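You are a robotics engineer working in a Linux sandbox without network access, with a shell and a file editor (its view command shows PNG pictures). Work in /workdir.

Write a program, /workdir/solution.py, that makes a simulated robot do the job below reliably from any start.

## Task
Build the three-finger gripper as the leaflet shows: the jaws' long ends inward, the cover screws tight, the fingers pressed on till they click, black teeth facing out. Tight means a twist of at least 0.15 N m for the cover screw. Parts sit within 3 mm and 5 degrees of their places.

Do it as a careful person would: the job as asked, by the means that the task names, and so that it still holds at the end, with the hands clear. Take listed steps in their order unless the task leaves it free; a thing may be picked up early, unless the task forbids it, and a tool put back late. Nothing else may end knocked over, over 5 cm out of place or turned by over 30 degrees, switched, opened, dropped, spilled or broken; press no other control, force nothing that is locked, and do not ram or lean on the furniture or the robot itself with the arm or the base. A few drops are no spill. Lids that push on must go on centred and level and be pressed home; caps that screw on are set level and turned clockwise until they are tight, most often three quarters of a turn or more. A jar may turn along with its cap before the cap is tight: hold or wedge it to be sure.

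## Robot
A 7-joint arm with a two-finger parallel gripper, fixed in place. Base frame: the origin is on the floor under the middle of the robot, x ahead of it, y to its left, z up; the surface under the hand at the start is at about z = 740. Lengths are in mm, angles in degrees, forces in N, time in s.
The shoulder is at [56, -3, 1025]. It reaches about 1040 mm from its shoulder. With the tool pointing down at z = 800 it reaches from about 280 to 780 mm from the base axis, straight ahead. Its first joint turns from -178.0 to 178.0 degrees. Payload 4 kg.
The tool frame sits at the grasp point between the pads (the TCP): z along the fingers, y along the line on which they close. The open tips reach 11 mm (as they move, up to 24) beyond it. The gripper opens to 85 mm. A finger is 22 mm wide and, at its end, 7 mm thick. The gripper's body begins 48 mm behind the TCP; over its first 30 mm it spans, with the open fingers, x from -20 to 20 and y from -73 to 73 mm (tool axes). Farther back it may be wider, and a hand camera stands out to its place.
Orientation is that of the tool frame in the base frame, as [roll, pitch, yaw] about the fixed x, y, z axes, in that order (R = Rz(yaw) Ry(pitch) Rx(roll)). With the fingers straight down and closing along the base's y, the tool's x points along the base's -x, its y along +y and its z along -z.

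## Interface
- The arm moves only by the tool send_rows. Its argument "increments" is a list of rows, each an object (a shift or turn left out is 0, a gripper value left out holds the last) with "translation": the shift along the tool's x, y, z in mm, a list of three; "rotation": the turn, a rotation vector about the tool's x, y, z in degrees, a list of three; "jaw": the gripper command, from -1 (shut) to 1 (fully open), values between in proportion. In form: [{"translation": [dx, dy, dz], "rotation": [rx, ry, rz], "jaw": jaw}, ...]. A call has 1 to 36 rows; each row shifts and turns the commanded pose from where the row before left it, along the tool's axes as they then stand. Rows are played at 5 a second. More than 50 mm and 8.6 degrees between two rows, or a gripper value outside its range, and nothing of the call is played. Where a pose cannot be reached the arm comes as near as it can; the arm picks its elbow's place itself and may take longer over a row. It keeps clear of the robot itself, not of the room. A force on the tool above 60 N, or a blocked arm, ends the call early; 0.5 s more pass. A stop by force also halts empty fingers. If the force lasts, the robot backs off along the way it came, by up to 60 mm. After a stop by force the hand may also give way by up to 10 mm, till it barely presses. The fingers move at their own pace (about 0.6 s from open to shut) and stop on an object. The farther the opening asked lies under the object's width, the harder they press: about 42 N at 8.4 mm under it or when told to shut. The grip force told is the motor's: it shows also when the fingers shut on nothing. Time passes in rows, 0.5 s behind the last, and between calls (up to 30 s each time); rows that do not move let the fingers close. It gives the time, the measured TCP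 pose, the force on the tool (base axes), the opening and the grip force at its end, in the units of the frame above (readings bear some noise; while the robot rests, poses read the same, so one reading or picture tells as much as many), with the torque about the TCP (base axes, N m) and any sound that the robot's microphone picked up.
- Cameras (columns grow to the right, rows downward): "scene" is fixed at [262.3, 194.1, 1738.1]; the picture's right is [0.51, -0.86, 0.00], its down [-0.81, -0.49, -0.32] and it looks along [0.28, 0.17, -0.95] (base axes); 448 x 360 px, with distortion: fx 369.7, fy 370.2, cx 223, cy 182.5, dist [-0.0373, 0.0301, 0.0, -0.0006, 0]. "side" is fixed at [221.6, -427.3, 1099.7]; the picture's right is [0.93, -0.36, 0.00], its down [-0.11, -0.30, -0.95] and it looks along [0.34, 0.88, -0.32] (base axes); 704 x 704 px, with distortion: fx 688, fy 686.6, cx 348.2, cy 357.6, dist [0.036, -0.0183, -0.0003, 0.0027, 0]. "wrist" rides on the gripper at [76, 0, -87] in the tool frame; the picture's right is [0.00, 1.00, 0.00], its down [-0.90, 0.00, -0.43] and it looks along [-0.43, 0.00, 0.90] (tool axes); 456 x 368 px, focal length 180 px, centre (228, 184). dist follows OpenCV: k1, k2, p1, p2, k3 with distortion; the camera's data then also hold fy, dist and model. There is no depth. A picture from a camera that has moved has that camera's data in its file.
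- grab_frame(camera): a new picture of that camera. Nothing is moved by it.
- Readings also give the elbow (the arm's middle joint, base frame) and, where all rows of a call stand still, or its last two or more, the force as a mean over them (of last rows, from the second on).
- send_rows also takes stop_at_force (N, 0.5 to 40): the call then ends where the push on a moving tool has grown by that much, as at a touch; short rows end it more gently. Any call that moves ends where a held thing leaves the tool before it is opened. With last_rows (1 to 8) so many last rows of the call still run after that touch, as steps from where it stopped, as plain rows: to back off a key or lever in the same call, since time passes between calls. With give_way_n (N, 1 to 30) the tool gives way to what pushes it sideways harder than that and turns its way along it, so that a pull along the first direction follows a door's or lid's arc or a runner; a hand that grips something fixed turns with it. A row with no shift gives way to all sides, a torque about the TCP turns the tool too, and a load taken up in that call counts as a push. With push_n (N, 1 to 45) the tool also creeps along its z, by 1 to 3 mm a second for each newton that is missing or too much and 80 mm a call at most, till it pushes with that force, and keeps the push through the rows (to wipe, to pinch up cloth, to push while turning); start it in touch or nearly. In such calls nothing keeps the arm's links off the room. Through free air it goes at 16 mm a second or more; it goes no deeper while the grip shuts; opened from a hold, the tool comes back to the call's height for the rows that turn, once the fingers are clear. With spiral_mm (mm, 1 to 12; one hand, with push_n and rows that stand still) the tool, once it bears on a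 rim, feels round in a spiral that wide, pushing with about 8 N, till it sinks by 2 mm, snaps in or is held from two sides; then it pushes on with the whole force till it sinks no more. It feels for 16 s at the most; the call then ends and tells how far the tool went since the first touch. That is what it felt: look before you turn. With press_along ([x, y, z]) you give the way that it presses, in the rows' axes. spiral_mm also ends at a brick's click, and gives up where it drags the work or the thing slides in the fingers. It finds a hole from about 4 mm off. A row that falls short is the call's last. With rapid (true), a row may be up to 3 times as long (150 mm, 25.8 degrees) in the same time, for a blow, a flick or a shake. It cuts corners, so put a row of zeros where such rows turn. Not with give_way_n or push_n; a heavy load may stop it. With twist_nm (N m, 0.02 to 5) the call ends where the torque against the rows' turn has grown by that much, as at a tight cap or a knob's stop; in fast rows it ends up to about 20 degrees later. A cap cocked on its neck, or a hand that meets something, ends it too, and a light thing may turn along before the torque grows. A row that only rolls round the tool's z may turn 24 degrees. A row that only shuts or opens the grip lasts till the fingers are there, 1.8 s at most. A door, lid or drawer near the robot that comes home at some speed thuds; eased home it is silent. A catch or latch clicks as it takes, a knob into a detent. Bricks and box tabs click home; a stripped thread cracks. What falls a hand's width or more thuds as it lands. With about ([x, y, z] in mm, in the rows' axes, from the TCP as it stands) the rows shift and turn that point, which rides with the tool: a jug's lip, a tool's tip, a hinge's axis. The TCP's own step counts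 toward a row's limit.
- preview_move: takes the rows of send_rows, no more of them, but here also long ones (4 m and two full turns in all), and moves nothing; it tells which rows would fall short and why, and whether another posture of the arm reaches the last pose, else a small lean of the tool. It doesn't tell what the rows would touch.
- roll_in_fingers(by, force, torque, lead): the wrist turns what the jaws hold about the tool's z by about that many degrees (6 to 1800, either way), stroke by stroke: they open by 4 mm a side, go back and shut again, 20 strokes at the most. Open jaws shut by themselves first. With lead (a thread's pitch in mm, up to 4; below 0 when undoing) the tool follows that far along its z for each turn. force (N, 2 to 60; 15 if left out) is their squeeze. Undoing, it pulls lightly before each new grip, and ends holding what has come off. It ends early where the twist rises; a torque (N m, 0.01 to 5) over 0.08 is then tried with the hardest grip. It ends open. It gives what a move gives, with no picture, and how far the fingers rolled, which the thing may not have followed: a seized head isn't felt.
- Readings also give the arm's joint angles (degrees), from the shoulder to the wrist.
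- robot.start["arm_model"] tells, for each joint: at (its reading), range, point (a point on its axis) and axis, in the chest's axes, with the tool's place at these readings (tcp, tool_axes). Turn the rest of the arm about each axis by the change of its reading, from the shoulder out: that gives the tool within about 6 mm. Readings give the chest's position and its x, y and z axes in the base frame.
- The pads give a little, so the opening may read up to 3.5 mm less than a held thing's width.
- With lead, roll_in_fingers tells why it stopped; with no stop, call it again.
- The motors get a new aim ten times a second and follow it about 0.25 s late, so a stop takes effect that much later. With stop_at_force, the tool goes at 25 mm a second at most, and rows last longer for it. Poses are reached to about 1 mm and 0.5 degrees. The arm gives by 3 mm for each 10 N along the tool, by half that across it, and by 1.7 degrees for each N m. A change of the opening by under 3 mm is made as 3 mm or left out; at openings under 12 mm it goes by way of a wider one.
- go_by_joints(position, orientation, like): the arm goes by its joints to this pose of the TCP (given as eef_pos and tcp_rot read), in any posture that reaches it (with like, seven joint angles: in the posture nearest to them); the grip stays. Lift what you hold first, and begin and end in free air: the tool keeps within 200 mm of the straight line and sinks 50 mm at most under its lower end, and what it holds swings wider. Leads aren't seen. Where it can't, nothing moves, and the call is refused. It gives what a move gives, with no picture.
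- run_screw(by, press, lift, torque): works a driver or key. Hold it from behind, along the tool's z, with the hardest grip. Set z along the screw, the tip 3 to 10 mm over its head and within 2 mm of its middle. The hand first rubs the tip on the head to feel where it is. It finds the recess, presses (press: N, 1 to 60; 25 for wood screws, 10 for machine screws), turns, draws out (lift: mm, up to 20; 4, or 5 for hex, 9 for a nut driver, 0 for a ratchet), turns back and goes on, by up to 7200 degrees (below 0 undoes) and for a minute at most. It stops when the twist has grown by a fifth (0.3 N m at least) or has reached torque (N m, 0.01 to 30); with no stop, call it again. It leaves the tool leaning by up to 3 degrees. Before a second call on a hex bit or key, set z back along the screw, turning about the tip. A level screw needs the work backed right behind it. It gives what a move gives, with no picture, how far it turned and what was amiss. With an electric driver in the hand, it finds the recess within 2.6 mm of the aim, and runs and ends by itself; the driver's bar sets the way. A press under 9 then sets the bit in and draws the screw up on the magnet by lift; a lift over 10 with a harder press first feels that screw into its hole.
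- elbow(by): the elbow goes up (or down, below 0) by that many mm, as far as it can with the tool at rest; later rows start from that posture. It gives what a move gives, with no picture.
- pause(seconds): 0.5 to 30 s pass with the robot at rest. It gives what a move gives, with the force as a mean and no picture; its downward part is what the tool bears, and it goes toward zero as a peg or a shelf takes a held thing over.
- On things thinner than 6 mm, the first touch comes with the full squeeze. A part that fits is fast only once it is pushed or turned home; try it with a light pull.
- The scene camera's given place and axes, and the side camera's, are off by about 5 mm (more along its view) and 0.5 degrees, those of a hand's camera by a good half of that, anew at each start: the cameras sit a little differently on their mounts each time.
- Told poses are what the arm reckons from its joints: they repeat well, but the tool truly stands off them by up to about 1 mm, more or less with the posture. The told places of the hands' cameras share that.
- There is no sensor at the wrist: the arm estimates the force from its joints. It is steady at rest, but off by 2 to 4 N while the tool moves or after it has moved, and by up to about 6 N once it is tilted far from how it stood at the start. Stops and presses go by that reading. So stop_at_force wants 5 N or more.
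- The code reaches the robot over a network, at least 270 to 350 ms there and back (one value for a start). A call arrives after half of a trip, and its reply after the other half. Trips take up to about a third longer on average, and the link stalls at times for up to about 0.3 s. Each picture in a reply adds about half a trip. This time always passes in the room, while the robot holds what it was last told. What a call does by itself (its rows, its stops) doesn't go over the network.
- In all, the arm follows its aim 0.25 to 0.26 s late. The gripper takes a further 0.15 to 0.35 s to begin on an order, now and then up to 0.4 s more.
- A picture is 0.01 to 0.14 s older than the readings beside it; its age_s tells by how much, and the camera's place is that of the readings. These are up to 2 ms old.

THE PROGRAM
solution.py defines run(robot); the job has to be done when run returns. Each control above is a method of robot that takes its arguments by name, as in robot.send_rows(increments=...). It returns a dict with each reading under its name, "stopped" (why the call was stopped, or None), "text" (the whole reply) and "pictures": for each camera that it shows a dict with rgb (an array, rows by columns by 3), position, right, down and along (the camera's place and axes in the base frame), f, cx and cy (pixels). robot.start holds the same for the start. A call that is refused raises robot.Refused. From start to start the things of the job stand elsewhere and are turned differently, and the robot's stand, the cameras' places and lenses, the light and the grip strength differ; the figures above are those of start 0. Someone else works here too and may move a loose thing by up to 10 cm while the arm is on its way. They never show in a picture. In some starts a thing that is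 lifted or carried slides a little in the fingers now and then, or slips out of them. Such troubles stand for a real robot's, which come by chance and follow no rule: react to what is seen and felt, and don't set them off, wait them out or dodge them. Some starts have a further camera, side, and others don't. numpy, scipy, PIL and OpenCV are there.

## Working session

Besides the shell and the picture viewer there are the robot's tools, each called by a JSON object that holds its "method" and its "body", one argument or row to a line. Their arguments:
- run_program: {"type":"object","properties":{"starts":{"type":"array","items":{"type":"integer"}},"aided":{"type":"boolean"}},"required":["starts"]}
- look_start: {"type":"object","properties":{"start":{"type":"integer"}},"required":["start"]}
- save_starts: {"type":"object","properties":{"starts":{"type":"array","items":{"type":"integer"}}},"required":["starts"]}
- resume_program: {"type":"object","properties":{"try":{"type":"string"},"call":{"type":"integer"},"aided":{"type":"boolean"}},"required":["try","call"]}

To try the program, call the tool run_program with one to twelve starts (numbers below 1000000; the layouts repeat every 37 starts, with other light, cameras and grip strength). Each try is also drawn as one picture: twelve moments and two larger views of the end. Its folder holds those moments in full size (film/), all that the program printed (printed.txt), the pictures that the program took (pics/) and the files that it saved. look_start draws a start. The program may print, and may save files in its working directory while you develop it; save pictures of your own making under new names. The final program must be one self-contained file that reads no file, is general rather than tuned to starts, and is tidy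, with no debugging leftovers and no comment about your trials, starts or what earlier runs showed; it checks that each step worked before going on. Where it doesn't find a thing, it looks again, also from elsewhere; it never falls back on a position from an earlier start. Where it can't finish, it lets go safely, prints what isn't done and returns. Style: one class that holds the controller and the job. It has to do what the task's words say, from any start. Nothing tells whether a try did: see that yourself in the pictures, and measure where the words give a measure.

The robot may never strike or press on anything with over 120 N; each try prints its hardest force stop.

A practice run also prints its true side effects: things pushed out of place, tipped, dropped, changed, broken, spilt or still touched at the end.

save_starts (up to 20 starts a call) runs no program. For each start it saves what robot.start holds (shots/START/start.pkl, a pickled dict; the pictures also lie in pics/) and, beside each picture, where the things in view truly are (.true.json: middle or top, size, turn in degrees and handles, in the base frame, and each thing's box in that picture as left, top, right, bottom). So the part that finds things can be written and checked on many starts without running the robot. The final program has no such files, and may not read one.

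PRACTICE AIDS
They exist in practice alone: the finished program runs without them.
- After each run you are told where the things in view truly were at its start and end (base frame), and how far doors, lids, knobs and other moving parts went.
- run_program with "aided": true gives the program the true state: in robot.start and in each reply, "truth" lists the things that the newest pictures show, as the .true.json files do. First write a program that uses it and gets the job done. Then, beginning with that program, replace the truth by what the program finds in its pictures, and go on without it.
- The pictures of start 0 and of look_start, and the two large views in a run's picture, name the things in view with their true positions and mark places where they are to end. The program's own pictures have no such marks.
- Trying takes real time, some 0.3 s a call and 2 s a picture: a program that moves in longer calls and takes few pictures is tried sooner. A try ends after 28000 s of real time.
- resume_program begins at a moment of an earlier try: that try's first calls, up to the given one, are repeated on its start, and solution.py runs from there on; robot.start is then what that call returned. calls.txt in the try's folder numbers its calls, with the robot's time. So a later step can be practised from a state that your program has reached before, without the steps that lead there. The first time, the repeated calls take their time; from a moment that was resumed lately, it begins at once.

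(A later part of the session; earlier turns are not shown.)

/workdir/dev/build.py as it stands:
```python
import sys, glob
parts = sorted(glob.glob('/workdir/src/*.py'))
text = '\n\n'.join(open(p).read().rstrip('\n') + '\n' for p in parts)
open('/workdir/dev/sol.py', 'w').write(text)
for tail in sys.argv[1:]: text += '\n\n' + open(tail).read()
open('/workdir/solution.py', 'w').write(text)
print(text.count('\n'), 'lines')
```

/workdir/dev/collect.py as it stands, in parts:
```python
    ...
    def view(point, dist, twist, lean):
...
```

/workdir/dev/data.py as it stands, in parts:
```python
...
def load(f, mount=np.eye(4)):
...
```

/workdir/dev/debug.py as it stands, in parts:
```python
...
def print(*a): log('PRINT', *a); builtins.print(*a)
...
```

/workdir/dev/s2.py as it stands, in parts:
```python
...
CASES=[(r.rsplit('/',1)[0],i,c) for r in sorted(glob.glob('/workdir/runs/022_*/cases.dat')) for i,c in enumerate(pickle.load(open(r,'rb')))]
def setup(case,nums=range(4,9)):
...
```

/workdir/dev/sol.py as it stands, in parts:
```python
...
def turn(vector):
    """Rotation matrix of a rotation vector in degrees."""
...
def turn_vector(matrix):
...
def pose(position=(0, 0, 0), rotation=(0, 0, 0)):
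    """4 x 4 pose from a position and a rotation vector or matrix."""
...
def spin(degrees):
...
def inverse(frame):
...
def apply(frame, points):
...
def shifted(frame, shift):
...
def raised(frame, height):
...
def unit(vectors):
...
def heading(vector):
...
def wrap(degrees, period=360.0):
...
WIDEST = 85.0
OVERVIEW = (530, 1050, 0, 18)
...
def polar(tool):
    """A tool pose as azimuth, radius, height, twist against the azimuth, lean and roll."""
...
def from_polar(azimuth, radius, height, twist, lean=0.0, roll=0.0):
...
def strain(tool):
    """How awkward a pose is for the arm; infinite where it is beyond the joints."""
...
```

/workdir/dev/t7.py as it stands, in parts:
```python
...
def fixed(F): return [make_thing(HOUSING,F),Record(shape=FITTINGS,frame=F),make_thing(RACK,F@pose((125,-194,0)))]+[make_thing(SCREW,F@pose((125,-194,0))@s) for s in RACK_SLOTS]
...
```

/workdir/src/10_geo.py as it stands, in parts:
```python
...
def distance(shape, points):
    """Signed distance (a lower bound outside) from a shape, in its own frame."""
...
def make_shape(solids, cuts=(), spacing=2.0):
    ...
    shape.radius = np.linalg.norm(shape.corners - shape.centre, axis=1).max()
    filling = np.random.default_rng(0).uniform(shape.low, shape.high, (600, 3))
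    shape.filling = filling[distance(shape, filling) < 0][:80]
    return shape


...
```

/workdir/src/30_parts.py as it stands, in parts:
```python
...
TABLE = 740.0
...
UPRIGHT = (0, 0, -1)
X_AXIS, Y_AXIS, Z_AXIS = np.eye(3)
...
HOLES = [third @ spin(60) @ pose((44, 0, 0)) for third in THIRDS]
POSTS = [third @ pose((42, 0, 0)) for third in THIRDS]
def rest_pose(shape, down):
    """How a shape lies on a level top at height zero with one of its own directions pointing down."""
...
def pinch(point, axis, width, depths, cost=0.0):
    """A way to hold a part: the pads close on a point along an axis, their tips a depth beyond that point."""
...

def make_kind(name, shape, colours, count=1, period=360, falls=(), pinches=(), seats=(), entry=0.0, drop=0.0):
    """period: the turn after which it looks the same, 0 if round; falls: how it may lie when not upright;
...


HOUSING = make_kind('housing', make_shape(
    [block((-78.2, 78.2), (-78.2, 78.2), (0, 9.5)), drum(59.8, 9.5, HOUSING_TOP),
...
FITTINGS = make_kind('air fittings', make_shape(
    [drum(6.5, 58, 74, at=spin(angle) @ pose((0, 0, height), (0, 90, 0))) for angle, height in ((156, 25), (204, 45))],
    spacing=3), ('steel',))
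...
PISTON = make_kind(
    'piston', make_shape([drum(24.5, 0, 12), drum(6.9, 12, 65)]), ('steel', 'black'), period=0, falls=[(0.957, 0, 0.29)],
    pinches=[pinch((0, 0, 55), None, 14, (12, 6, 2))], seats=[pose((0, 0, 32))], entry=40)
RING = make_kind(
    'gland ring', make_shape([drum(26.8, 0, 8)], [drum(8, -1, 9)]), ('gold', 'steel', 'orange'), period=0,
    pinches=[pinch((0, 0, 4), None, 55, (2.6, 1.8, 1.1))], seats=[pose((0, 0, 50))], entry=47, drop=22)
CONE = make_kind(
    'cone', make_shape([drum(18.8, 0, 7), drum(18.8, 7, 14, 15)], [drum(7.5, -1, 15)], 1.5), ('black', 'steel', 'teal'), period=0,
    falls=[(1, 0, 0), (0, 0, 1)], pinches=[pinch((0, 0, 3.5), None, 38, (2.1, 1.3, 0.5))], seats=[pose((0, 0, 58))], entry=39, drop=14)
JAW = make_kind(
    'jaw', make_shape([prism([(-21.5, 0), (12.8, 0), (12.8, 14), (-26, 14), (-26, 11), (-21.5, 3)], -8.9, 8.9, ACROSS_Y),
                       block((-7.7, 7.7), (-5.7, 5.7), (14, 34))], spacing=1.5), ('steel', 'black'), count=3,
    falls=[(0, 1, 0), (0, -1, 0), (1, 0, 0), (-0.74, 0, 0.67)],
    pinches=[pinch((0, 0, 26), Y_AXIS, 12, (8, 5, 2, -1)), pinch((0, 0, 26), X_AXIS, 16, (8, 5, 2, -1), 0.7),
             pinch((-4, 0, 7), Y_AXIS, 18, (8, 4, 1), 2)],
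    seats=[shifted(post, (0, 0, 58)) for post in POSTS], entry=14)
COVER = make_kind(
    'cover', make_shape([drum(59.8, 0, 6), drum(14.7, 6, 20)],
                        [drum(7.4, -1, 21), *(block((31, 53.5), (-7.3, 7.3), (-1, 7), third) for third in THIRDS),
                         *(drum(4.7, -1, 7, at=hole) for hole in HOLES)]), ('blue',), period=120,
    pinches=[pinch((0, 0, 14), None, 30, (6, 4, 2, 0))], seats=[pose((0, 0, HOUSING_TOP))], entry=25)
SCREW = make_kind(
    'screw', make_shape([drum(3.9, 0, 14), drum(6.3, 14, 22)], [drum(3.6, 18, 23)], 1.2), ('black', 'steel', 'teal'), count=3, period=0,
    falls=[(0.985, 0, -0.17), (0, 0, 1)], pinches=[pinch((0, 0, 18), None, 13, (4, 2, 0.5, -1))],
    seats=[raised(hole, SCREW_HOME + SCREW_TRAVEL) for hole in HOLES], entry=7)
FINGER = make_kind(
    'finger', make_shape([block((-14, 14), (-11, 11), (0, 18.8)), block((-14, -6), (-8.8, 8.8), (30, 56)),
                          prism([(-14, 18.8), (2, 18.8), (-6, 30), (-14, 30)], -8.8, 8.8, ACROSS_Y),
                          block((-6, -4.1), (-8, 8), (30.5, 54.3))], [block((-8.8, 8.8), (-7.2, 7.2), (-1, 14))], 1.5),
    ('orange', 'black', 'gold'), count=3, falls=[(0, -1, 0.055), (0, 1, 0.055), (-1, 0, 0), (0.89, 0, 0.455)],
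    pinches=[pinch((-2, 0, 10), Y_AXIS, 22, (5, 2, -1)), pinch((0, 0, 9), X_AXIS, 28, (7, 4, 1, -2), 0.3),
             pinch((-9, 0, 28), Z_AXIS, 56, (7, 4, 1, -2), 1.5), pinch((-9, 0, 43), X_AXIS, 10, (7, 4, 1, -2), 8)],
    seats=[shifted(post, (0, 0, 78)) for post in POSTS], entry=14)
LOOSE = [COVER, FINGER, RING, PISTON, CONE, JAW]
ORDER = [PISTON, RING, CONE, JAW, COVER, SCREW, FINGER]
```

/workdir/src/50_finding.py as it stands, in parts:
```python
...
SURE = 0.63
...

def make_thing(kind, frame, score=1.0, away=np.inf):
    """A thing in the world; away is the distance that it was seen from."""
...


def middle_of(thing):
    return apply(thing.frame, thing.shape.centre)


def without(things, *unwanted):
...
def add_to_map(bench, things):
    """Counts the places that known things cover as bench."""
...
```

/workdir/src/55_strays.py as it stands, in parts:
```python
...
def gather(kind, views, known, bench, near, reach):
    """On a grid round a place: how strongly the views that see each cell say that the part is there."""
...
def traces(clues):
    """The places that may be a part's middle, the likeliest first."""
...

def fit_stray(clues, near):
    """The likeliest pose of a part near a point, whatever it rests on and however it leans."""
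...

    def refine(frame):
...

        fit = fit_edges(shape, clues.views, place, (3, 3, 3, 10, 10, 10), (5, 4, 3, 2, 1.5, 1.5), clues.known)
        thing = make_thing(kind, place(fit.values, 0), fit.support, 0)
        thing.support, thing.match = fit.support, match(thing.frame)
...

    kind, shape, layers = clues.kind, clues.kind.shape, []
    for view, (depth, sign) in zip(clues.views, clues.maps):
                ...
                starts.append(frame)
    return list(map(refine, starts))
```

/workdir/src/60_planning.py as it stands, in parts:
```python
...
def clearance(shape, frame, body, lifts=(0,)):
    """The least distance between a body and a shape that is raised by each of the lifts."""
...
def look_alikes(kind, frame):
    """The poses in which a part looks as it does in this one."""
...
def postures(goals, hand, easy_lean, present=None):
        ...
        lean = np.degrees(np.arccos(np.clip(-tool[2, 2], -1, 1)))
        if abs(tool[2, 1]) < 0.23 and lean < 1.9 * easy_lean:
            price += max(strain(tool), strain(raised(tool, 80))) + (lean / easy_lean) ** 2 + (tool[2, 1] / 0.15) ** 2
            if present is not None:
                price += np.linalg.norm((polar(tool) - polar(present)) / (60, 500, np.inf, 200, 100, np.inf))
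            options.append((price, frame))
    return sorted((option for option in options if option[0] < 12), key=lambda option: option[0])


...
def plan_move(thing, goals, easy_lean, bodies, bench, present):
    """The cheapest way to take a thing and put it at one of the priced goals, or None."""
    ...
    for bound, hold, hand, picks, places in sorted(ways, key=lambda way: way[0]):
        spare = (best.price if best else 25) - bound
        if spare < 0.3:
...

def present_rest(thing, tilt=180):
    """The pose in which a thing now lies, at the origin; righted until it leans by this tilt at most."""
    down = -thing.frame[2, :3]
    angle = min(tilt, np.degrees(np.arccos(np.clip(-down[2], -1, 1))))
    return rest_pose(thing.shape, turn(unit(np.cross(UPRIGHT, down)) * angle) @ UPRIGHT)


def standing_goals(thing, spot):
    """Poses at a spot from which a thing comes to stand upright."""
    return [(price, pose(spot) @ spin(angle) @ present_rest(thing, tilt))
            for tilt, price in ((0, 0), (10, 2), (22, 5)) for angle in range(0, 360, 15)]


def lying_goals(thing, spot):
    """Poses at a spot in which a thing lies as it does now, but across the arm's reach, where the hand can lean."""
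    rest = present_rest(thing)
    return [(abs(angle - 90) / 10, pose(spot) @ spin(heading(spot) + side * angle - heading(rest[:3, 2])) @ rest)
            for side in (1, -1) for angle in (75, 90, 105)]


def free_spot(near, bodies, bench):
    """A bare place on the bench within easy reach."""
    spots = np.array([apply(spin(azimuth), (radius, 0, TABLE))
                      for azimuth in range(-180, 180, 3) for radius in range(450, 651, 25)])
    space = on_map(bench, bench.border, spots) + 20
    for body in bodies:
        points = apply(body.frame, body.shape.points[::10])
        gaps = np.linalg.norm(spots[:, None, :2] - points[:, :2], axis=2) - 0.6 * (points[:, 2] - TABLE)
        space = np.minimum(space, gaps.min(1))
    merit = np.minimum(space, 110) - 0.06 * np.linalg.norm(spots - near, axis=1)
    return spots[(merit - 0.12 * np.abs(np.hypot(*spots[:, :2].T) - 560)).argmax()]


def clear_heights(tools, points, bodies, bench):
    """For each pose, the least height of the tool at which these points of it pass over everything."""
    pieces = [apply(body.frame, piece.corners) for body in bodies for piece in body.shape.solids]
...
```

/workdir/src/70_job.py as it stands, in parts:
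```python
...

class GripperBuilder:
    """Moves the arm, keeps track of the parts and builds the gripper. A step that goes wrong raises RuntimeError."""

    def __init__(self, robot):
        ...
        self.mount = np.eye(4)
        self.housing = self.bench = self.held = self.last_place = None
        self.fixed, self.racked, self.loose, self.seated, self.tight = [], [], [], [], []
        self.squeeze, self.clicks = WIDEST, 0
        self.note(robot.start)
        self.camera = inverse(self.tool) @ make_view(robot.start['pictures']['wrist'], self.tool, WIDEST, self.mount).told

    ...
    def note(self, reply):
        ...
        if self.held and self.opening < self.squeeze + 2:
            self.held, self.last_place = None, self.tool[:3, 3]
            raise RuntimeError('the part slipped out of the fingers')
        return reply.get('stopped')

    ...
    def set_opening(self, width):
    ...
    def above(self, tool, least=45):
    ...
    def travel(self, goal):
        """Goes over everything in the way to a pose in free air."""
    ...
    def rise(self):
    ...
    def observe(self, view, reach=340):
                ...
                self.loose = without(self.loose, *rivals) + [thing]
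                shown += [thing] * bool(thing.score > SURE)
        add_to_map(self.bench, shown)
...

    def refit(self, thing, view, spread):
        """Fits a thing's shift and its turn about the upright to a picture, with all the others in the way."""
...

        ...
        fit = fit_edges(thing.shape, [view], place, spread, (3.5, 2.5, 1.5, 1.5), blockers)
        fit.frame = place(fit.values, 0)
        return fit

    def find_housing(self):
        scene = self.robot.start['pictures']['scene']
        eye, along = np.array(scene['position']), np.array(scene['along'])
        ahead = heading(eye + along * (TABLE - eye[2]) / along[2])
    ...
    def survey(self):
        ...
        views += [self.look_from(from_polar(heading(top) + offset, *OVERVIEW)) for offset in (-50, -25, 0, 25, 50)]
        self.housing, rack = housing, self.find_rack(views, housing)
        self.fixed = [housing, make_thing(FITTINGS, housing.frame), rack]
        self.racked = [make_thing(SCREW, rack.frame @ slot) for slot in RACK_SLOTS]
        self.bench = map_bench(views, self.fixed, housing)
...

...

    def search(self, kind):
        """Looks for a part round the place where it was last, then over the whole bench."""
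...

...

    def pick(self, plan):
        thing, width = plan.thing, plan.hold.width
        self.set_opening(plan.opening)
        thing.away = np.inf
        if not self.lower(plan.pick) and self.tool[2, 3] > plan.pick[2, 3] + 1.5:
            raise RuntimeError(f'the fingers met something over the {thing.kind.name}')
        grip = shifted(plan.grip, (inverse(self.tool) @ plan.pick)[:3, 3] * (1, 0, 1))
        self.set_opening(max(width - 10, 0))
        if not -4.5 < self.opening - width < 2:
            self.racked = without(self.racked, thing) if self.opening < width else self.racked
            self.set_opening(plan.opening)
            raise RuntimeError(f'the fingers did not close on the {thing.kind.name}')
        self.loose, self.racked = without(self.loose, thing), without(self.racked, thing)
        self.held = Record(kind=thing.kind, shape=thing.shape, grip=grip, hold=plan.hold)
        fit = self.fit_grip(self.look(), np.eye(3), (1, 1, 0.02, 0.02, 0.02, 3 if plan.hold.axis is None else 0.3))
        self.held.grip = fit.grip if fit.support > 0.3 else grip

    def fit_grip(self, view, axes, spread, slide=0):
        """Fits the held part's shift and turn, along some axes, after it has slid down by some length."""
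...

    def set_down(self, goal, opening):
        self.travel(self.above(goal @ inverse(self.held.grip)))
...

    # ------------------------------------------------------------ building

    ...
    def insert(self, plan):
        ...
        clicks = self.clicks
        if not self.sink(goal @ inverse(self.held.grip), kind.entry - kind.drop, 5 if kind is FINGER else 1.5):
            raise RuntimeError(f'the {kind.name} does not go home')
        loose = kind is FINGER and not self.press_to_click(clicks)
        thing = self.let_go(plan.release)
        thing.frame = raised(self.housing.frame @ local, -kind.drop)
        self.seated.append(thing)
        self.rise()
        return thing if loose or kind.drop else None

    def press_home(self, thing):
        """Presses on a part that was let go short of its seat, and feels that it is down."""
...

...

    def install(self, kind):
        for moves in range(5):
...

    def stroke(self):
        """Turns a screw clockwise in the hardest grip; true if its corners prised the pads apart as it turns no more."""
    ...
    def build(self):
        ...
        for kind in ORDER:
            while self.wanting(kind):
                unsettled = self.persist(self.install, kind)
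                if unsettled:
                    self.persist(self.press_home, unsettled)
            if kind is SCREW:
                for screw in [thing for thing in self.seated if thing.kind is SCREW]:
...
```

View /workdir/view/a.png

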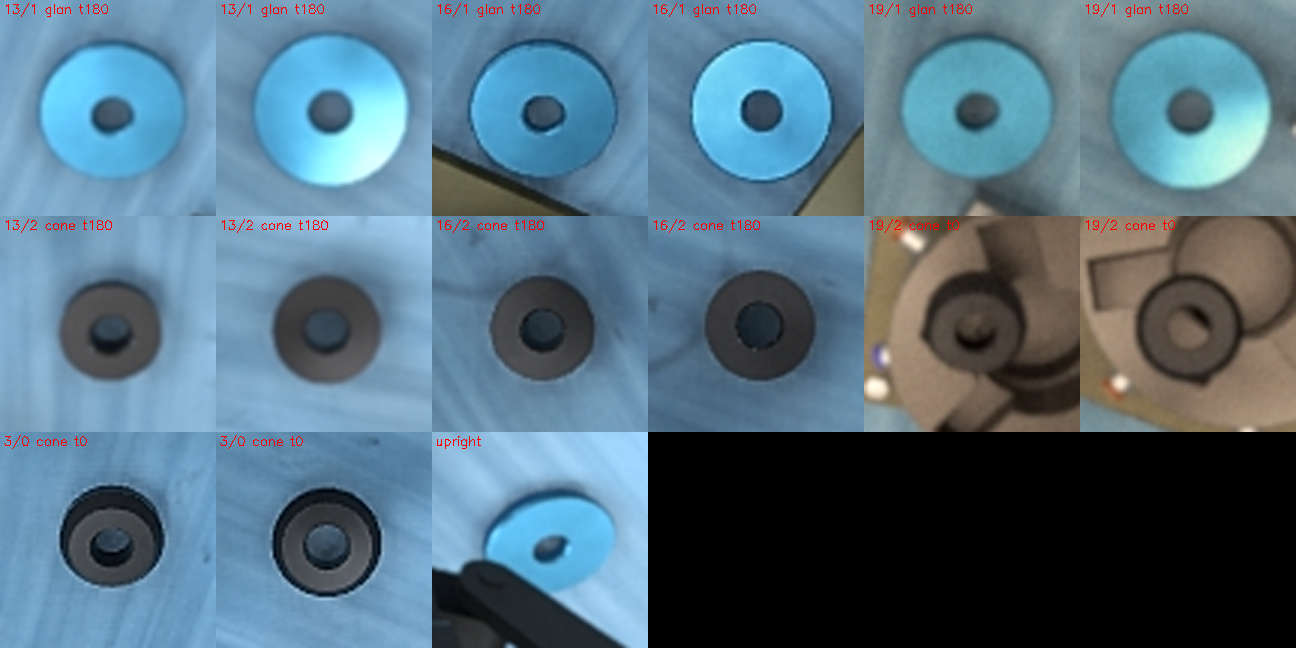

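```bash
cd /workdir; cp -r src /tmp/src_0700; python3 - <<'EOF'
import re
def sub(f, a, b, n=1):
    s = open(f).read(); assert s.count(a) >= 1, (f, a); s = s.replace(a, b) if n == 0 else s.replace(a, b, n); open(f, 'w').write(s)
def between(f, a, b, new):
    s = open(f).read(); i = s.index(a); j = s.index(b, i) if b else len(s); open(f, 'w').write(s[:i] + new + s[j:])

f = 'src/30_parts.py'
between(f, 'def make_kind', 'HOUSING = ', '''def make_kind(name, shape, colours, count=1, period=360, falls=(), pinches=(), seats=(), entry=0.0, drop=0.0, slack=1.5):
    """period: the turn after which it looks the same, 0 if round; falls: how it may lie when not upright;
    seats: its places on the housing; entry: how far above a seat it first meets something;
    drop: how far above a seat the fingers have to let it go; slack: how far above that it may come to a stop."""
    return Record(name=name, shape=shape, colours=colours, count=count, period=period, pinches=pinches, seats=seats,
                  rests=[rest_pose(shape, down) for down in (UPRIGHT, *falls)], entry=entry, drop=drop, slack=slack)


''')
sub(f, "for hole in HOLES], entry=7)", "for hole in HOLES], entry=7, slack=4.5)")
sub(f, "(0, 0, 78)) for post in POSTS], entry=14)", "(0, 0, 78)) for post in POSTS], entry=14, slack=5)")
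sub(f, "falls=[(1, 0, 0), (0, 0, 1)], pinches=[pinch((0, 0, 3.5), None, 38, (2.1, 1.3, 0.5))]", "falls=[(1, 0, 0), (0, 0, 1)],\n    pinches=[pinch((0, 0, 3.5), None, 38, (2.1, 1.3, 0.5)), pinch((0, 0, 7), Z_AXIS, 14, (0, -8), 8)]")
sub(f, "pinches=[pinch((0, 0, 4), None, 55, (2.6, 1.8, 1.1))]", "pinches=[pinch((0, 0, 4), None, 55, (2.6, 1.8, 1.1)), pinch((0, 0, 4), Z_AXIS, 8, (-8, -16), 8)]")
sub(f, "pinches=[pinch((0, 0, 55), None, 14, (12, 6, 2))]", "pinches=[pinch((0, 0, 55), None, 14, (12, 6, 2)), pinch((0, 0, 6), None, 50, (4, 1), 8)]")
sub(f, "pinch((-4, 0, 7), Y_AXIS, 18, (8, 4, 1), 2)]", "pinch((-4, 0, 7), Y_AXIS, 18, (8, 4, 1), 2), pinch((-18, 0, 8), Y_AXIS, 18, (6, 3), 8),\n             pinch((0, 0, 17), Z_AXIS, 34, (6, 3, 0), 6), pinch((-6.6, 0, 11), X_AXIS, 39, (6, 3, 0), 6)]")
sub(f, "pinches=[pinch((0, 0, 18), None, 13, (4, 2, 0.5, -1))]", "\n    pinches=[pinch((0, 0, 18), None, 13, (4, 2, 0.5, -1)), pinch((0, 0, 6), None, 8, (4, 2, 0.5), 6),\n             pinch((0, 0, 11), Z_AXIS, 22, (3, 1), 8)]")
sub(f, "(0, 0, 1)], \n", "(0, 0, 1)],\n")

f = 'src/50_finding.py'
between(f, 'def make_thing', 'def middle_of', '''def make_thing(kind, frame, score=1.0, away=np.inf, level=True):
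    """A thing in the world; away: the distance that it was seen from; level: whether it rests on something level."""
    return Record(kind=kind, shape=kind.shape, frame=frame, score=score, away=away, level=level)


''')

f = 'src/55_strays.py'
between(f, '        thing = make_thing(kind, place(fit.values, 0), fit.support, 0)', '    kind, shape, layers', '''        frame = place(fit.values, 0)
        sunk = -min(apply(frame, shape.points)[:, 2].min() - TABLE, *(clearance(shape, frame, body) for body in clues.known))
        score = (fit.support + match(frame)) / 2 - 0.03 * max(0, sunk - 1.5)
        return make_thing(kind, plainest(kind, frame), score, level=False)

''')
sub(f, "    return list(map(refine, starts))", "    return max(map(refine, starts), key=lambda thing: thing.score)")
sub(f, "def fit_stray(", '''def plainest(kind, frame):
    """Of a round part's like poses, the one that leans about its y axis; the ring is the same either way up."""
    if kind is RING and frame[2, 2] < 0:
        frame = frame @ pose(2 * kind.shape.centre, (180, 0, 0))
    return frame if kind.period else frame @ spin(heading(-frame[2]))


def fit_stray(''')

f = 'src/60_planning.py'
between(f, '        if abs(tool[2, 1]) < 0.23', '            if present is not None', '''        roll = np.degrees(np.arcsin(min(abs(tool[2, 1]), 1)))
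        if roll < 1.3 * easy_lean and lean < 2.25 * easy_lean:
            price += max(strain(tool), strain(raised(tool, 80))) + (lean / easy_lean) ** 2 + min((roll / 8.6) ** 2, roll / 5)
''')
sub(f, "if option[0] < 12)", "if option[0] < 16)")
sub(f, "(best.price if best else 25)", "(best.price if best else 32)")
between(f, 'def present_rest', 'def free_spot', '''def present_rest(thing, tilt=180):
    """The pose in which a thing now lies, at the origin; righted until it leans by this tilt at most."""
    down = -thing.frame[2, :3]
    angle = min(tilt, np.degrees(np.arccos(np.clip(-down[2], -1, 1))))
    return rest_pose(thing.shape, turn(unit(np.cross(UPRIGHT, down + 1e-6 * X_AXIS)) * angle) @ UPRIGHT)


def tipping_angle(thing):
    """How far a thing may lean, the way it does now, and still fall back onto its base."""
    shape, side = thing.shape, unit(1e-6 * X_AXIS[:2] - thing.frame[2, :2])
    mass = shape.filling.mean(0) * ((1, 1, 1) if thing.kind.period else (0, 0, 1))
    return np.degrees(np.arctan2(((shape.corners[shape.corners[:, 2] < 0.1] - mass)[:, :2] @ side).max(), mass[2]))


def standing_goals(thing, spot):
    """Poses at a spot, or a little over it, from which a thing comes to stand upright."""
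    ways = ((0, 0, 0), (10, 0, 2), (22, 0, 5), (35, 0, 6), (48, 0, 6.5), (60, 0, 7), (60, 12, 7.5), (60, 24, 8))
    return [(price, raised(pose(spot), height) @ spin(angle) @ present_rest(thing, tilt))
            for tilt, height, price in ways if tilt < 0.87 * tipping_angle(thing) for angle in range(0, 360, 15)]


def lying_goals(thing, spot):
    """Poses at a spot across the arm's reach, where the hand can lean: on its side, or else as it lies now."""
    return [(price + abs(angle - 90) / 10, pose(spot) @ spin(heading(spot) + side * angle - heading(rest[:3, 2])) @ rest)
            for price, rest in ((0, present_rest(thing, 120)), (4, present_rest(thing)))
            for side in (1, -1) for angle in (75, 90, 105)]


def stood_up(kind, frame):
    """The pose on the bench of a part that is let go in this one and falls onto its base."""
    foot = frame @ inverse(rest_pose(kind.shape, -frame[2, :3]))
    return raised(foot, TABLE - foot[2, 3]) @ kind.rests[0]


''')

f = 'src/70_job.py'
sub(f, 'self.racked', 'self.perched', 0)
sub(f, "        self.squeeze, self.clicks = WIDEST, 0\n", "        self.squeeze, self.clicks, self.moves, self.lost = WIDEST, 0, 0, False\n")
sub(f, "self.held, self.last_place = None, self.tool[:3, 3]\n", "self.held, self.lost, self.last_place = None, True, self.tool[:3, 3]\n")
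sub(f, "        kinds = [kind for kind in LOOSE if self.wanting(kind)] + [SCREW] * (len(self.perched) < self.wanting(SCREW))\n",
       "        kinds = [kind for kind in ORDER if self.wanting(kind) > sum(thing.kind is kind for thing in self.perched)]\n")
between(f, "                shown += [thing] * bool(thing.score > SURE)", "    def refit", '''                shown += [thing] * bool(thing.score > SURE and self.stands_free(thing))
        add_to_map(self.bench, shown)
        for thing in self.perched:
            if np.linalg.norm(middle_of(thing) - view.frame[:3, 3]) < 260:
                fit = self.refit(thing, view, (1.5, 1.5, 0.1, 0.1))
                if fit.support > 0.4 and fit.length > 30:
                    thing.frame = fit.frame
                    shown.append(thing)
        return shown

    def stands_free(self, thing):
        return all(clearance(thing.shape, thing.frame, body) > 0.5 for body in without(self.bodies(), thing))

    def forget(self, *things):
        self.loose, self.perched = without(self.loose, *things), without(self.perched, *things)

    def free_seats(self, kind):
        taken = [thing.frame for thing in self.seated if thing.kind is kind]
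        return [seat for seat in (self.housing.frame @ seat for seat in kind.seats)
                if all(np.linalg.norm((frame - seat)[:2, 3]) > 15 for frame in taken)]

''')
between(f, "    def search(self, kind)", "    def pick(self", '''    def examine(self, kind, point):
        """Looks from all round for a part near a point, however it lies; true if one is there, or has fallen into a seat."""
        self.set_opening(WIDEST)
        views = [self.look_from(self.viewpoint(point, *way)) for way in CLOSE_LOOKS]
        clues = gather(kind, views, self.bodies(), self.bench, point, 45 + kind.shape.radius)
        thing = max((fit_stray(clues, near) for near in traces(clues)[:2]), key=lambda thing: thing.score, default=None)
        if not thing or thing.score < 0.5:
            return False
        for seat in self.free_seats(kind):
            miss = inverse(seat) @ thing.frame
            if (np.hypot(*miss[:2, 3]) < 2.5 and abs(miss[2, 3]) < kind.slack + 1 and miss[2, 2] > 0.99
                    and abs(wrap(heading(miss[:3, 0]), kind.period or 1)) < 8):
                self.seated.append(make_thing(kind, seat))
                self.unsettled += self.seated[-1:] * (kind is FINGER)
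                return True
        self.perched.append(thing)
        return True

    def recheck(self, thing):
        """Drops what is believed of a part, and looks at its place anew."""
        self.forget(thing)
        self.last_place = middle_of(thing)
        self.lost = not self.examine(thing.kind, self.last_place)

    def shows_more(self, kind, view, count):
        """Whether a view brings the parts of a kind that are surely known to more than a count; doubtful ones go."""
        self.observe(view, 650)
        self.forget(*(thing for thing in self.loose if thing.kind is kind and not self.stands_free(thing)))
        return sum(thing.score > SURE - 0.1 * (thing.away > 400) for thing in self.at_hand(kind)) > count

    def search(self, kind):
        """Looks for one more part round the place where it was last, on the housing and the rack, and all over the bench."""
        def look_round(near):
            views = []
            for way in WIDE_LOOKS:
                views.append(self.look_from(self.viewpoint(near, *way)))
                if self.shows_more(kind, views[-1], count):
                    return True
            self.forget(*(thing for thing in self.loose if thing.kind is kind and thing.score < SURE))
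            clues = gather(kind, views, self.bodies(), self.bench, near, 150)
            return any(self.examine(kind, point) for point in traces(clues)[:3])

        self.set_opening(WIDEST)
        self.lost, count = False, len(self.at_hand(kind))
        housing, rack = (apply(body.frame, (0, 0, 30)) for body in (self.housing, self.rack))
        last = housing if self.last_place is None else np.array([*self.last_place[:2], housing[2]])
        last = housing if np.linalg.norm(last - housing) < 120 else last
        sweep = (from_polar(heading(housing) + offset, *OVERVIEW) for offset in range(-60, 61, 20))
        if not (look_round(last) or any(self.shows_more(kind, self.look_from(tool), count) for tool in sweep)
                or any(look_round(place) for place in (housing, rack) if place is not last)
                or self.examine(kind, housing + 50 * Z_AXIS)):
            raise RuntimeError(f'a {kind.name} is nowhere to be seen')

    # ------------------------------------------------------------ taking and putting down

    def plan_for(self, thing):
        """Straight to a seat if that can be done; else upright onto a bare spot; else there as it lies."""
        kind, bodies = thing.kind, without(self.bodies(), thing)
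        seats = [(0, raised(frame, kind.drop)) for seat in self.free_seats(kind) for frame in look_alikes(kind, seat)]
        spot = free_spot(middle_of(thing), bodies, self.bench)
        stages = [('seated', seats * thing.level, 9, 0), ('standing', standing_goals(thing, spot), 32, 5 + self.moves),
                  ('lying', lying_goals(thing, spot), 32, 16 + 8 * self.moves)]
        plans = []
        for end, goals, easy_lean, detour in stages:
            if goals and all(plan.price > detour + 1 for plan in plans):
                plan = plan_move(thing, goals, easy_lean, bodies, self.bench, self.tool)
                if plan:
                    plan.end, plan.price = end, plan.price + detour
                    plans.append(plan)
        return min(plans, key=lambda plan: plan.price, default=None)

    def approach(self, kind):
        """Hovers over the part of a kind that is best to take and checks it from there; gives the plan if all is well."""
        shown = []
        for tries in range(5):
            things = [thing for thing in self.at_hand(kind) if not thing.level] or self.at_hand(kind)
            plans = list(filter(None, map(self.plan_for, things)))
            if not plans:
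                return self.free_up(things[0]) if things else None
            plan = min(plans, key=lambda plan: plan.price + 40 * max(0, 0.7 - plan.thing.score))
            self.last_place, hover = middle_of(plan.thing), self.above(plan.pick)
            miss = inverse(self.tool) @ hover
            there = np.linalg.norm(miss[:3, 3]) < 25 and np.linalg.norm(turn_vector(miss)) < 25
            if tries and (there or tries > 1) and (not plan.thing.level or any(plan.thing is thing for thing in shown)):
                self.travel(hover)
                return plan
            if tries == 4:
                return self.recheck(plan.thing)
            self.travel(self.viewpoint(self.last_place, 220, (70, -70, 0)[tries % 3]) if there and tries else hover)
            self.set_opening(plan.opening)
            shown = self.observe(self.look())
            plan.thing.score -= 0.04

    def free_up(self, thing):
        if thing.level:
            return self.recheck(thing)
        raise RuntimeError(f'there is no way to take the {thing.kind.name}')

''')
between(f, "    def pick(self", "        self.held = Record(kind", '''    def pick(self, plan):
        """Closes the fingers on a part; false, after a new look at it, if it is not as it was thought to be."""
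        thing, width = plan.thing, plan.hold.width
        self.set_opening(plan.opening)
        self.lower(plan.pick)
        miss = (inverse(self.tool) @ plan.pick)[:3, 3]
        if self.tool[2, 3] < plan.pick[2, 3] + 2:
            self.set_opening(max(width - 10, 0))
        if self.squeeze > width or not -4.5 < self.opening - width < 2:
            self.set_opening(plan.opening)
            self.rise()
            self.recheck(thing)
            return False
        self.forget(thing)
        grip = shifted(plan.grip, miss * (1, 0, 1))
''')
sub(f, "        self.held.grip = fit.grip if fit.support > 0.3 else grip\n", "        self.held.grip = fit.grip if fit.support > 0.3 else grip\n        return True\n")
between(f, "    def set_down(self", "    # ------------------------------------------------------------ building", '''    def set_down(self, plan):
        self.travel(self.above(plan.goal @ inverse(self.held.grip)))
        self.check_grip()
        self.lower(raised(plan.goal, -1.5) @ inverse(self.held.grip), 5)
        thing = self.let_go(plan.release)
        thing.frame = stood_up(thing.kind, plan.goal) if plan.end == 'standing' else plan.goal
        self.loose.append(thing)
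        self.moves += 1
        self.rise()

''')
sub(f, "kind.entry - kind.drop, 5 if kind is FINGER else 1.5):", "kind.entry - kind.drop, kind.slack):")
between(f, "        loose = kind is FINGER and not", "    def press_home", '''        loose = kind is FINGER and not self.press_to_click(clicks)
        self.seated.append(make_thing(kind, raised(self.housing.frame @ local, -kind.drop)))
        self.unsettled += self.seated[-1:] * bool(loose or kind.drop)
        self.moves = 0
        self.let_go(plan.release)
        self.rise()

''')
between(f, "    def install(self", "    def stroke", '''    def advance(self, kind):
        """Takes the next step with the parts of a kind: a search, a move to a better place, or the move to a seat."""
        if self.lost or not self.at_hand(kind):
            return self.search(kind)
        plan = self.approach(kind)
        if plan and self.pick(plan):
            (self.insert if plan.end == 'seated' else self.set_down)(plan)

    def install(self, kind):
        for _ in range(10 + 8 * kind.count):
            self.persist(self.advance, kind)
            while self.unsettled:
                self.persist(self.press_home, self.unsettled.pop())
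            if not self.wanting(kind):
                return
        raise RuntimeError(f'a {kind.name} does not get to its place')

''')
between(f, "            while self.wanting(kind):\n                unsettled", "            if kind is SCREW:", "            self.install(kind)\n")
sub(f, "self.fixed, self.perched, self.loose, self.seated, self.tight = [], [], [], [], []", "self.fixed, self.perched, self.loose, self.seated, self.unsettled, self.tight = [], [], [], [], [], []")
sub(f, "self.housing = self.bench =", "self.housing = self.rack = self.bench =")
sub(f, "        self.housing, rack = housing, self.find_rack(views, housing)\n        self.fixed = [housing, make_thing(FITTINGS, housing.frame), rack]\n        self.perched = [make_thing(SCREW, rack.frame @ slot)",
       "        self.housing, self.rack = housing, self.find_rack(views, housing)\n        self.fixed = [housing, make_thing(FITTINGS, housing.frame), self.rack]\n        self.perched = [make_thing(SCREW, self.rack.frame @ slot)")
sub(f, "class GripperBuilder:", '''# Looks at a point: the camera's distance, the hand's twist and its lean.
WIDE_LOOKS = [(270, -135, 0), (270, -45, 0), (270, 45, 0), (270, 135, 0)]
CLOSE_LOOKS = [(200, 135, 0), (200, 45, 0), (190, 0, 25), (200, -45, 0), (200, -135, 0)]


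class GripperBuilder:''')
sub('src/30_parts.py', "LOOSE = [COVER, FINGER, RING, PISTON, CONE, JAW]\n", "")
EOF
grep -n "LOOSE" src/*; python3 dev/build.py; cd dev; cat data.py | head -30; python3 - <<'EOF'
from s2 import *
for k in ORDER:
    print(k.name,[round(tipping_angle(make_thing(k,r))) for r in k.rests], k.shape.filling.mean(0), len(k.shape.filling))
EOF
```

```text
1554 lines
import sys, glob, pickle, os
sys.path.insert(0, '/workdir/dev')
from sol import *
np.set_printoptions(precision=2, suppress=True, linewidth=170)
RUNS = sorted(glob.glob('/workdir/runs/013_*') + glob.glob('/workdir/runs/014_*'))
def load(f, mount=np.eye(4)):
    d = pickle.load(open(f, 'rb'))
    v = make_view(d['pic'], pose(d['pos'], Rotation.from_euler('xyz', d['rot'], degrees=True).as_matrix()), d.get('w', 85), mount)
    v.truth = d.get('truth'); v.name = f; v.rgb = d['pic']['rgb']; return v
def overlay(v, bodies, sc=4, box=None, at=None, blockers=None):
    im = cv2.resize(v.rgb[:, :, ::-1], None, fx=sc, fy=sc, interpolation=cv2.INTER_CUBIC); allp = []
    for b in bodies:
        p, d = seen_edges(v, b.shape, b.frame, [o for o in (bodies if blockers is None else blockers) if o is not b]); px = project(v, apply(b.frame, p)); allp.append(px)
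        for q in (px + 0.5) * sc - 0.5: cv2.circle(im, tuple(np.round(q * 8).astype(int)), 6 if sc > 2 else 3, (0, 255, 0), -1, cv2.LINE_AA, 3)
    if box is None: return im
    c = project(v, apply(bodies[0].frame, bodies[0].shape.centre) if at is None else np.array(at, float)).astype(int)
    lo = np.clip(c - box // 2, 0, np.array(v.size[::-1]) - box); hi = lo + box
    return im[lo[1]*sc:hi[1]*sc, lo[0]*sc:hi[0]*sc].copy()
def tile(ims, cols, out='/workdir/view/a.png'):
    h = max(i.shape[0] for i in ims); w = max(i.shape[1] for i in ims)
    ims = [np.pad(i, ((0, h - i.shape[0]), (0, w - i.shape[1]), (0, 0))) for i in ims]
    while len(ims) % cols: ims.append(np.zeros_like(ims[0]))
    cv2.imwrite(out, np.vstack([np.hstack(ims[i:i+cols]) for i in range(0, len(ims), cols)]))
def label(im, text): cv2.putText(im, text, (3, 13), 0, 0.42, (0, 0, 255), 1); return im
piston [59, 59] [ 1.75  1.89 14.5 ] 80
gland ring [82] [3.19 1.82 3.94] 80
cone [72, 72, 72] [1.79 1.07 6.19] 80
jaw [49, 33, 36, 49, 57] [-2.08  0.43 12.83] 80
cover [86] [1.98 6.38 3.98] 80
screw [16, 16, 16] [ 0.52  0.01 13.36] 80
finger [40, 32, 25, 29, 40] [-2.85  1.58 20.21] 80
```

```bash
cd /workdir; python3 - <<'EOF'
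def sub(f, a, b, n=1):
    s = open(f).read(); assert s.count(a) >= 1, (f, a); s = s.replace(a, b) if n == 0 else s.replace(a, b, n); open(f, 'w').write(s)
sub('src/10_geo.py', """    filling = np.random.default_rng(0).uniform(shape.low, shape.high, (600, 3))
    shape.filling = filling[distance(shape, filling) < 0][:80]
""", """    filling = np.random.default_rng(0).uniform(shape.low, shape.high, (8000, 3))
    filling = filling[distance(shape, filling) < 0]
    shape.filling, shape.mass = filling[:80], filling.mean(0)
""")
sub('src/60_planning.py', """    mass = shape.filling.mean(0) * ((1, 1, 1) if thing.kind.period else (0, 0, 1))
    return np.degrees(np.arctan2(((shape.corners[shape.corners[:, 2] < 0.1] - mass)[:, :2] @ side).max(), mass[2]))
""", """    base = shape.corners[shape.corners[:, 2] < 0.1] - shape.mass
    return np.degrees(np.arctan2((base[:, :2] @ side).max(), shape.mass[2]))
""")
EOF
python3 dev/build.py; cd dev; cat > s5.py <<'EOF'
from s2 import *
R=pickle.load(open('s2.pkl','rb'))
def job(n):
    r=R[n]; kind,V,known,bench,t,v=setup(CASES[n],[8]); G=[x for x in r['F'] if x['good']]
    if not G: return f"{n} {r['name']} nofit"
    F=plainest(kind,max(G,key=lambda x:x['support']+x['match'])['frame'])
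    g=GripperBuilder.__new__(GripperBuilder); g.housing=v.fixed[0]; g.fixed=known; g.perched=[]; g.loose=[]; g.seated=[]; g.bench=bench; g.moves=0; g.tool=V[0].hand.frame
    x=make_thing(kind,F,level=False); loc=apply(inverse(g.housing.frame),middle_of(x)); out=f"{n} {r['name']} r{np.hypot(*loc[:2]):.0f} z{loc[2]:.0f} t{tilt(F):.0f}:"
    for step in range(3):
        t0=time.time(); p=g.plan_for(x)
        if not p: return out+f' **NONE** {time.time()-t0:.0f}s'
        a,b=polar(p.pick),polar(p.goal@inverse(p.grip))
        out+=f" {p.end[:4]}[{p.price:.0f} w{p.hold.width}/{p.opening} l{a[4]:.0f},{a[5]:.0f}>l{b[4]:.0f},{b[5]:.0f} t{tilt(p.goal):.0f} {time.time()-t0:.0f}s]"
        if p.end!='lying': break
        g.moves+=1; x=make_thing(kind,p.goal)
    return out
if __name__=='__main__':
    for s in Pool(2).imap(job,eval(sys.argv[1]) if len(sys.argv)>1 else range(len(CASES))): print(s,flush=True)
EOF
OMP_NUM_THREADS=1 timeout 560 python3 s5.py
```

```text
1555 lines
0 1/0 scre r165 z5 t76: stan[12 w13/25 l26,0>l-50,-0 t0 2s]
1 1/1 scre r46 z83 t76: stan[12 w13/21 l26,0>l-40,0 t10 3s]
2 1/2 scre r94 z11 t1: stan[8 w13/18 l-1,0>l-0,-0 t0 6s]
3 1/3 fing r133 z14 t90: stan[13 w22/34 l-40,0>l50,0 t0 1s]
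4 1/4 fing r144 z10 t93: stan[15 w28/40 l23,-1>l-48,-0 t22 2s]
5 1/5 fing r150 z9 t117: lyin[17 w22/34 l-3,-0>l-3,-0 t117 2s] stan[18 w22/34 l-47,0>l60,0 t10 1s]
6 11/0 scre r101 z5 t77: stan[19 w13/21 l-7,-0>l70,-0 t0 3s]
7 11/1 scre r97 z5 t77: lyin[24 w13/21 l6,15>l7,0 t77 4s] stan[13 w13/25 l27,0>l-50,0 t0 3s]
8 11/2 scre r146 z6 t80: lyin[20 w13/25 l-20,-0>l-20,0 t80 2s] stan[14 w13/25 l30,0>l-50,0 t0 3s]
9 11/3 fing r31 z106 t0: stan[10 w22/27 l-0,0>l-0,-0 t0 2s]
10 11/4 fing r146 z8 t117: lyin[17 w22/34 l-7,0>l-7,0 t117 1s] stan[18 w22/34 l67,-0>l-40,-0 t10 2s]
11 11/5 fing r278 z10 t93: stan[15 w28/40 l-43,-1>l50,0 t0 1s]
12 13/0 pist r32 z106 t0: stan[5 w14/26 l0,-0>l-0,0 t0 1s]
13 13/1 glan r167 z3 t0: stan[7 w55/67 l-0,-0>l-0,0 t0 2s]
14 13/2 cone r240 z6 t179: lyin[20 w38/50 l9,-1>l-50,0 t120 1s] stan[18 w38/50 l10,0>l-50,-0 t60 2s]
15 13/3 jaw nofit
16 13/4 jaw r46 z89 t1: stan[6 w12/24 l0,1>l-0,-0 t0 2s]
17 13/5 jaw nofit
18 13/6 cove r146 z11 t0: stan[6 w30/42 l10,-0>l10,0 t0 4s]
19 13/7 scre r146 z5 t74: stan[11 w13/21 l14,0>l-50,0 t10 2s]
20 13/8 scre r106 z4 t73: lyin[21 w13/21 l-27,0>l-27,0 t73 3s] stan[12 w13/25 l23,0>l-50,0 t0 3s]
21 13/9 scre nofit
22 13/10 fing r119 z13 t91: lyin[17 w22/34 l11,-1>l11,-1 t91 2s] stan[15 w22/34 l-41,1>l50,0 t0 2s]
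23 13/11 fing r28 z83 t93: stan[16 w28/40 l23,1>l-48,1 t22 2s]
24 13/12 fing r126 z10 t93: stan[16 w28/36 l-23,0>l60,0 t10 1s]
25 16/0 pist r57 z104 t0: stan[5 w14/26 l-0,-0>l-0,-0 t0 1s]
26 16/1 glan r115 z3 t1: stan[7 w55/63 l0,-1>l-0,-0 t0 2s]
27 16/2 cone r174 z8 t178: lyin[18 w38/50 l29,2>l-30,-0 t120 2s] stan[18 w38/50 l10,0>l-50,-0 t60 2s]
28 16/3 jaw r289 z8 t91: stan[17 w16/28 l11,1>l-58,0 t22 1s]
29 16/4 jaw r85 z27 t1: stan[6 w12/24 l-9,-0>l-10,0 t0 3s]
30 16/5 jaw nofit
31 16/6 cove r298 z10 t0: stan[6 w30/42 l0,-0>l-0,0 t0 4s]
32 16/7 scre nofit
33 16/8 scre r66 z22 t175: **NONE** 18s
34 16/9 scre r47 z83 t2: stan[6 w13/25 l-0,-2>l-0,-0 t0 1s]
35 16/10 fing r8 z63 t148: lyin[31 w28/33 l-10,2>l-10,11 t148 1s] lyin[34 w28/40 l-19,-12>l-19,-12 t148 5s] lyin[42 w28/40 l-19,-12>l-19,-12 t148 5s]
36 16/11 fing r206 z8 t117: lyin[17 w22/34 l-7,0>l-7,0 t117 2s] stan[18 w22/34 l-47,0>l60,0 t10 1s]
37 16/12 fing r98 z28 t0: stan[9 w22/27 l-10,0>l-10,0 t0 2s]
38 17/0 scre r99 z6 t78: lyin[25 w13/25 l-3,-15>l-2,0 t78 3s] stan[14 w13/25 l28,0>l-50,0 t0 3s]
39 17/1 scre r90 z7 t83: **NONE** 8s
40 17/2 scre r57 z89 t2: stan[6 w13/25 l2,-2>l-0,0 t0 1s]
41 17/3 fing r93 z38 t0: stan[7 w22/30 l0,-0>l-0,0 t0 1s]
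42 17/4 fing r145 z10 t94: stan[15 w28/40 l-44,1>l50,0 t0 2s]
43 17/5 fing r165 z10 t94: stan[15 w28/40 l-44,2>l50,0 t0 2s]
44 19/0 pist r184 z17 t108: **NONE** 1s
45 19/1 glan r165 z3 t1: stan[7 w55/63 l0,-1>l-0,0 t0 2s]
46 19/2 cone r31 z79 t2: stan[6 w38/50 l-2,-1>l-0,0 t0 2s]
47 19/3 jaw r177 z8 t91: stan[15 w16/24 l-41,-2>l50,0 t0 0s]
48 19/4 jaw r137 z9 t90: stan[20 w16/21 l10,-1>l-58,-1 t22 4s]
49 19/5 jaw r7 z52 t91: **NONE** 16s
50 19/6 cove r133 z17 t7: stan[6 w30/42 l5,-5>l-0,0 t0 5s]
51 19/7 scre nofit
52 19/8 scre r91 z6 t75: **NONE** 6s
53 19/9 scre r94 z11 t2: stan[9 w13/18 l-8,1>l-10,0 t0 8s]
54 19/10 fing r158 z14 t91: stan[15 w22/34 l31,-1>l-50,-0 t10 2s]
55 19/11 fing r137 z12 t99: stan[18 w28/40 l-48,-9>l50,0 t0 5s]
56 3/0 cone r163 z7 t2: stan[6 w38/50 l-1,-1>l-0,0 t0 2s]
57 3/1 jaw r48 z89 t1: stan[6 w12/24 l-1,0>l-0,0 t0 3s]
58 3/2 jaw nofit
59 3/3 jaw r72 z26 t0: stan[7 w16/28 l-0,-0>l-0,0 t0 3s]
60 3/4 cove r128 z17 t7: stan[6 w30/42 l6,-4>l-0,0 t0 5s]
61 3/5 scre r42 z83 t0: stan[6 w13/25 l0,0>l-0,0 t0 1s]
62 3/6 scre r111 z5 t74: lyin[18 w13/25 l4,0>l4,0 t74 4s] seat[11 w13/25 l64,0>l-10,0 t0 3s]
63 3/7 scre r91 z11 t179: lyin[28 w8/16 l29,-0>l-30,-0 t120 11s] stan[21 w13/25 l60,-0>l-50,-0 t10 3s]
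64 3/8 fing r206 z14 t90: stan[14 w22/34 l50,0>l-40,-0 t0 1s]
65 3/9 fing r121 z11 t93: lyin[21 w56/64 l0,-3>l0,-3 t93 5s] stan[15 w28/40 l53,0>l-40,0 t0 2s]
66 3/10 fing r130 z14 t89: stan[14 w22/34 l-29,0>l50,0 t10 1s]
67 31/0 jaw r157 z17 t103: lyin[18 w12/24 l-13,-1>l-13,-1 t103 2s] stan[17 w12/24 l53,1>l-50,0 t0 2s]
68 31/1 jaw r130 z12 t135: lyin[19 w18/30 l5,0>l-10,0 t120 2s] stan[20 w12/24 l20,0>l-52,0 t48 3s]
69 31/2 jaw r47 z89 t1: stan[6 w12/24 l-1,1>l-0,0 t0 3s]
70 31/3 cove r121 z16 t6: stan[6 w30/42 l3,-5>l-0,0 t0 4s]
71 31/4 scre r241 z11 t179: lyin[22 w13/25 l-0,-1>l-1,0 t179 2s] lyin[30 w13/25 l1,-1>l-1,0 t179 3s] lyin[38 w13/25 l1,-1>l-1,0 t179 3s]
72 31/5 scre r148 z11 t179: lyin[22 w13/25 l-1,0>l-1,0 t179 3s] lyin[30 w13/25 l-1,1>l-1,0 t179 3s] lyin[38 w13/25 l-1,1>l-1,0 t179 3s]
73 31/6 scre r98 z5 t73: stan[12 w13/25 l23,0>l-50,0 t0 2s]
74 31/7 fing r49 z100 t0: stan[6 w22/34 l-0,0>l-0,-0 t0 1s]
75 31/8 fing r115 z8 t117: lyin[19 w22/34 l17,-0>l17,-0 t117 3s] stan[20 w22/34 l47,-0>l-48,-0 t22 2s]
76 31/9 fing r140 z10 t93: stan[17 w28/40 l23,-0>l-48,-0 t22 2s]
77 4/0 scre r33 z89 t1: stan[6 w13/25 l-1,-0>l-0,0 t0 1s]
78 4/1 scre r26 z84 t82: lyin[30 w22/34 l-0,8>l-0,8 t82 11s] stan[14 w13/25 l32,0>l-50,0 t0 3s]
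79 4/2 scre r24 z94 t62: stan[10 w13/21 l-42,0>l20,0 t0 1s]
80 4/3 fing r105 z28 t0: stan[6 w22/30 l-0,0>l-0,0 t0 1s]
81 4/4 fing r150 z11 t93: stan[14 w28/40 l53,2>l-40,0 t0 2s]
82 4/5 fing r151 z9 t93: lyin[18 w28/40 l3,-2>l3,-2 t93 2s] stan[15 w28/40 l53,-3>l-40,0 t0 2s]
83 7/0 jaw r147 z12 t136: lyin[23 w12/24 l16,-0>l0,-0 t120 4s] stan[19 w12/24 l20,-0>l-52,-0 t48 2s]
84 7/1 jaw r151 z9 t90: stan[15 w16/28 l-40,-0>l50,0 t0 0s]
85 7/2 jaw r93 z27 t0: stan[6 w12/24 l10,-0>l10,0 t0 2s]
86 7/3 cove r105 z46 t40: stan[8 w30/42 l20,3>l-20,-0 t0 4s]
87 7/4 scre r94 z11 t1: stan[6 w13/25 l0,1>l-0,-0 t0 1s]
88 7/5 scre r26 z73 t39: stan[9 w13/25 l-9,-0>l30,0 t0 1s]
89 7/6 scre r169 z6 t79: lyin[30 w8/13 l-11,0>l-11,0 t79 4s] stan[14 w13/25 l29,0>l-50,0 t0 3s]
90 7/7 fing r47 z100 t0: stan[6 w22/34 l-0,-0>l-0,0 t0 1s]
91 7/8 fing r120 z28 t0: stan[6 w22/30 l-0,-0>l-0,-0 t0 2s]
92 7/9 fing r53 z82 t93: stan[17 w28/40 l-23,-0>l60,-0 t10 2s]
93 8/0 fing r151 z8 t117: lyin[17 w22/34 l-3,0>l-3,0 t117 1s] stan[18 w22/34 l-47,-0>l60,-0 t10 2s]
94 8/1 fing r116 z10 t93: stan[21 w28/40 l23,9>l-48,-0 t22 4s]
95 8/2 fing r143 z8 t116: stan[17 w22/34 l-46,-0>l60,-0 t10 1s]
```

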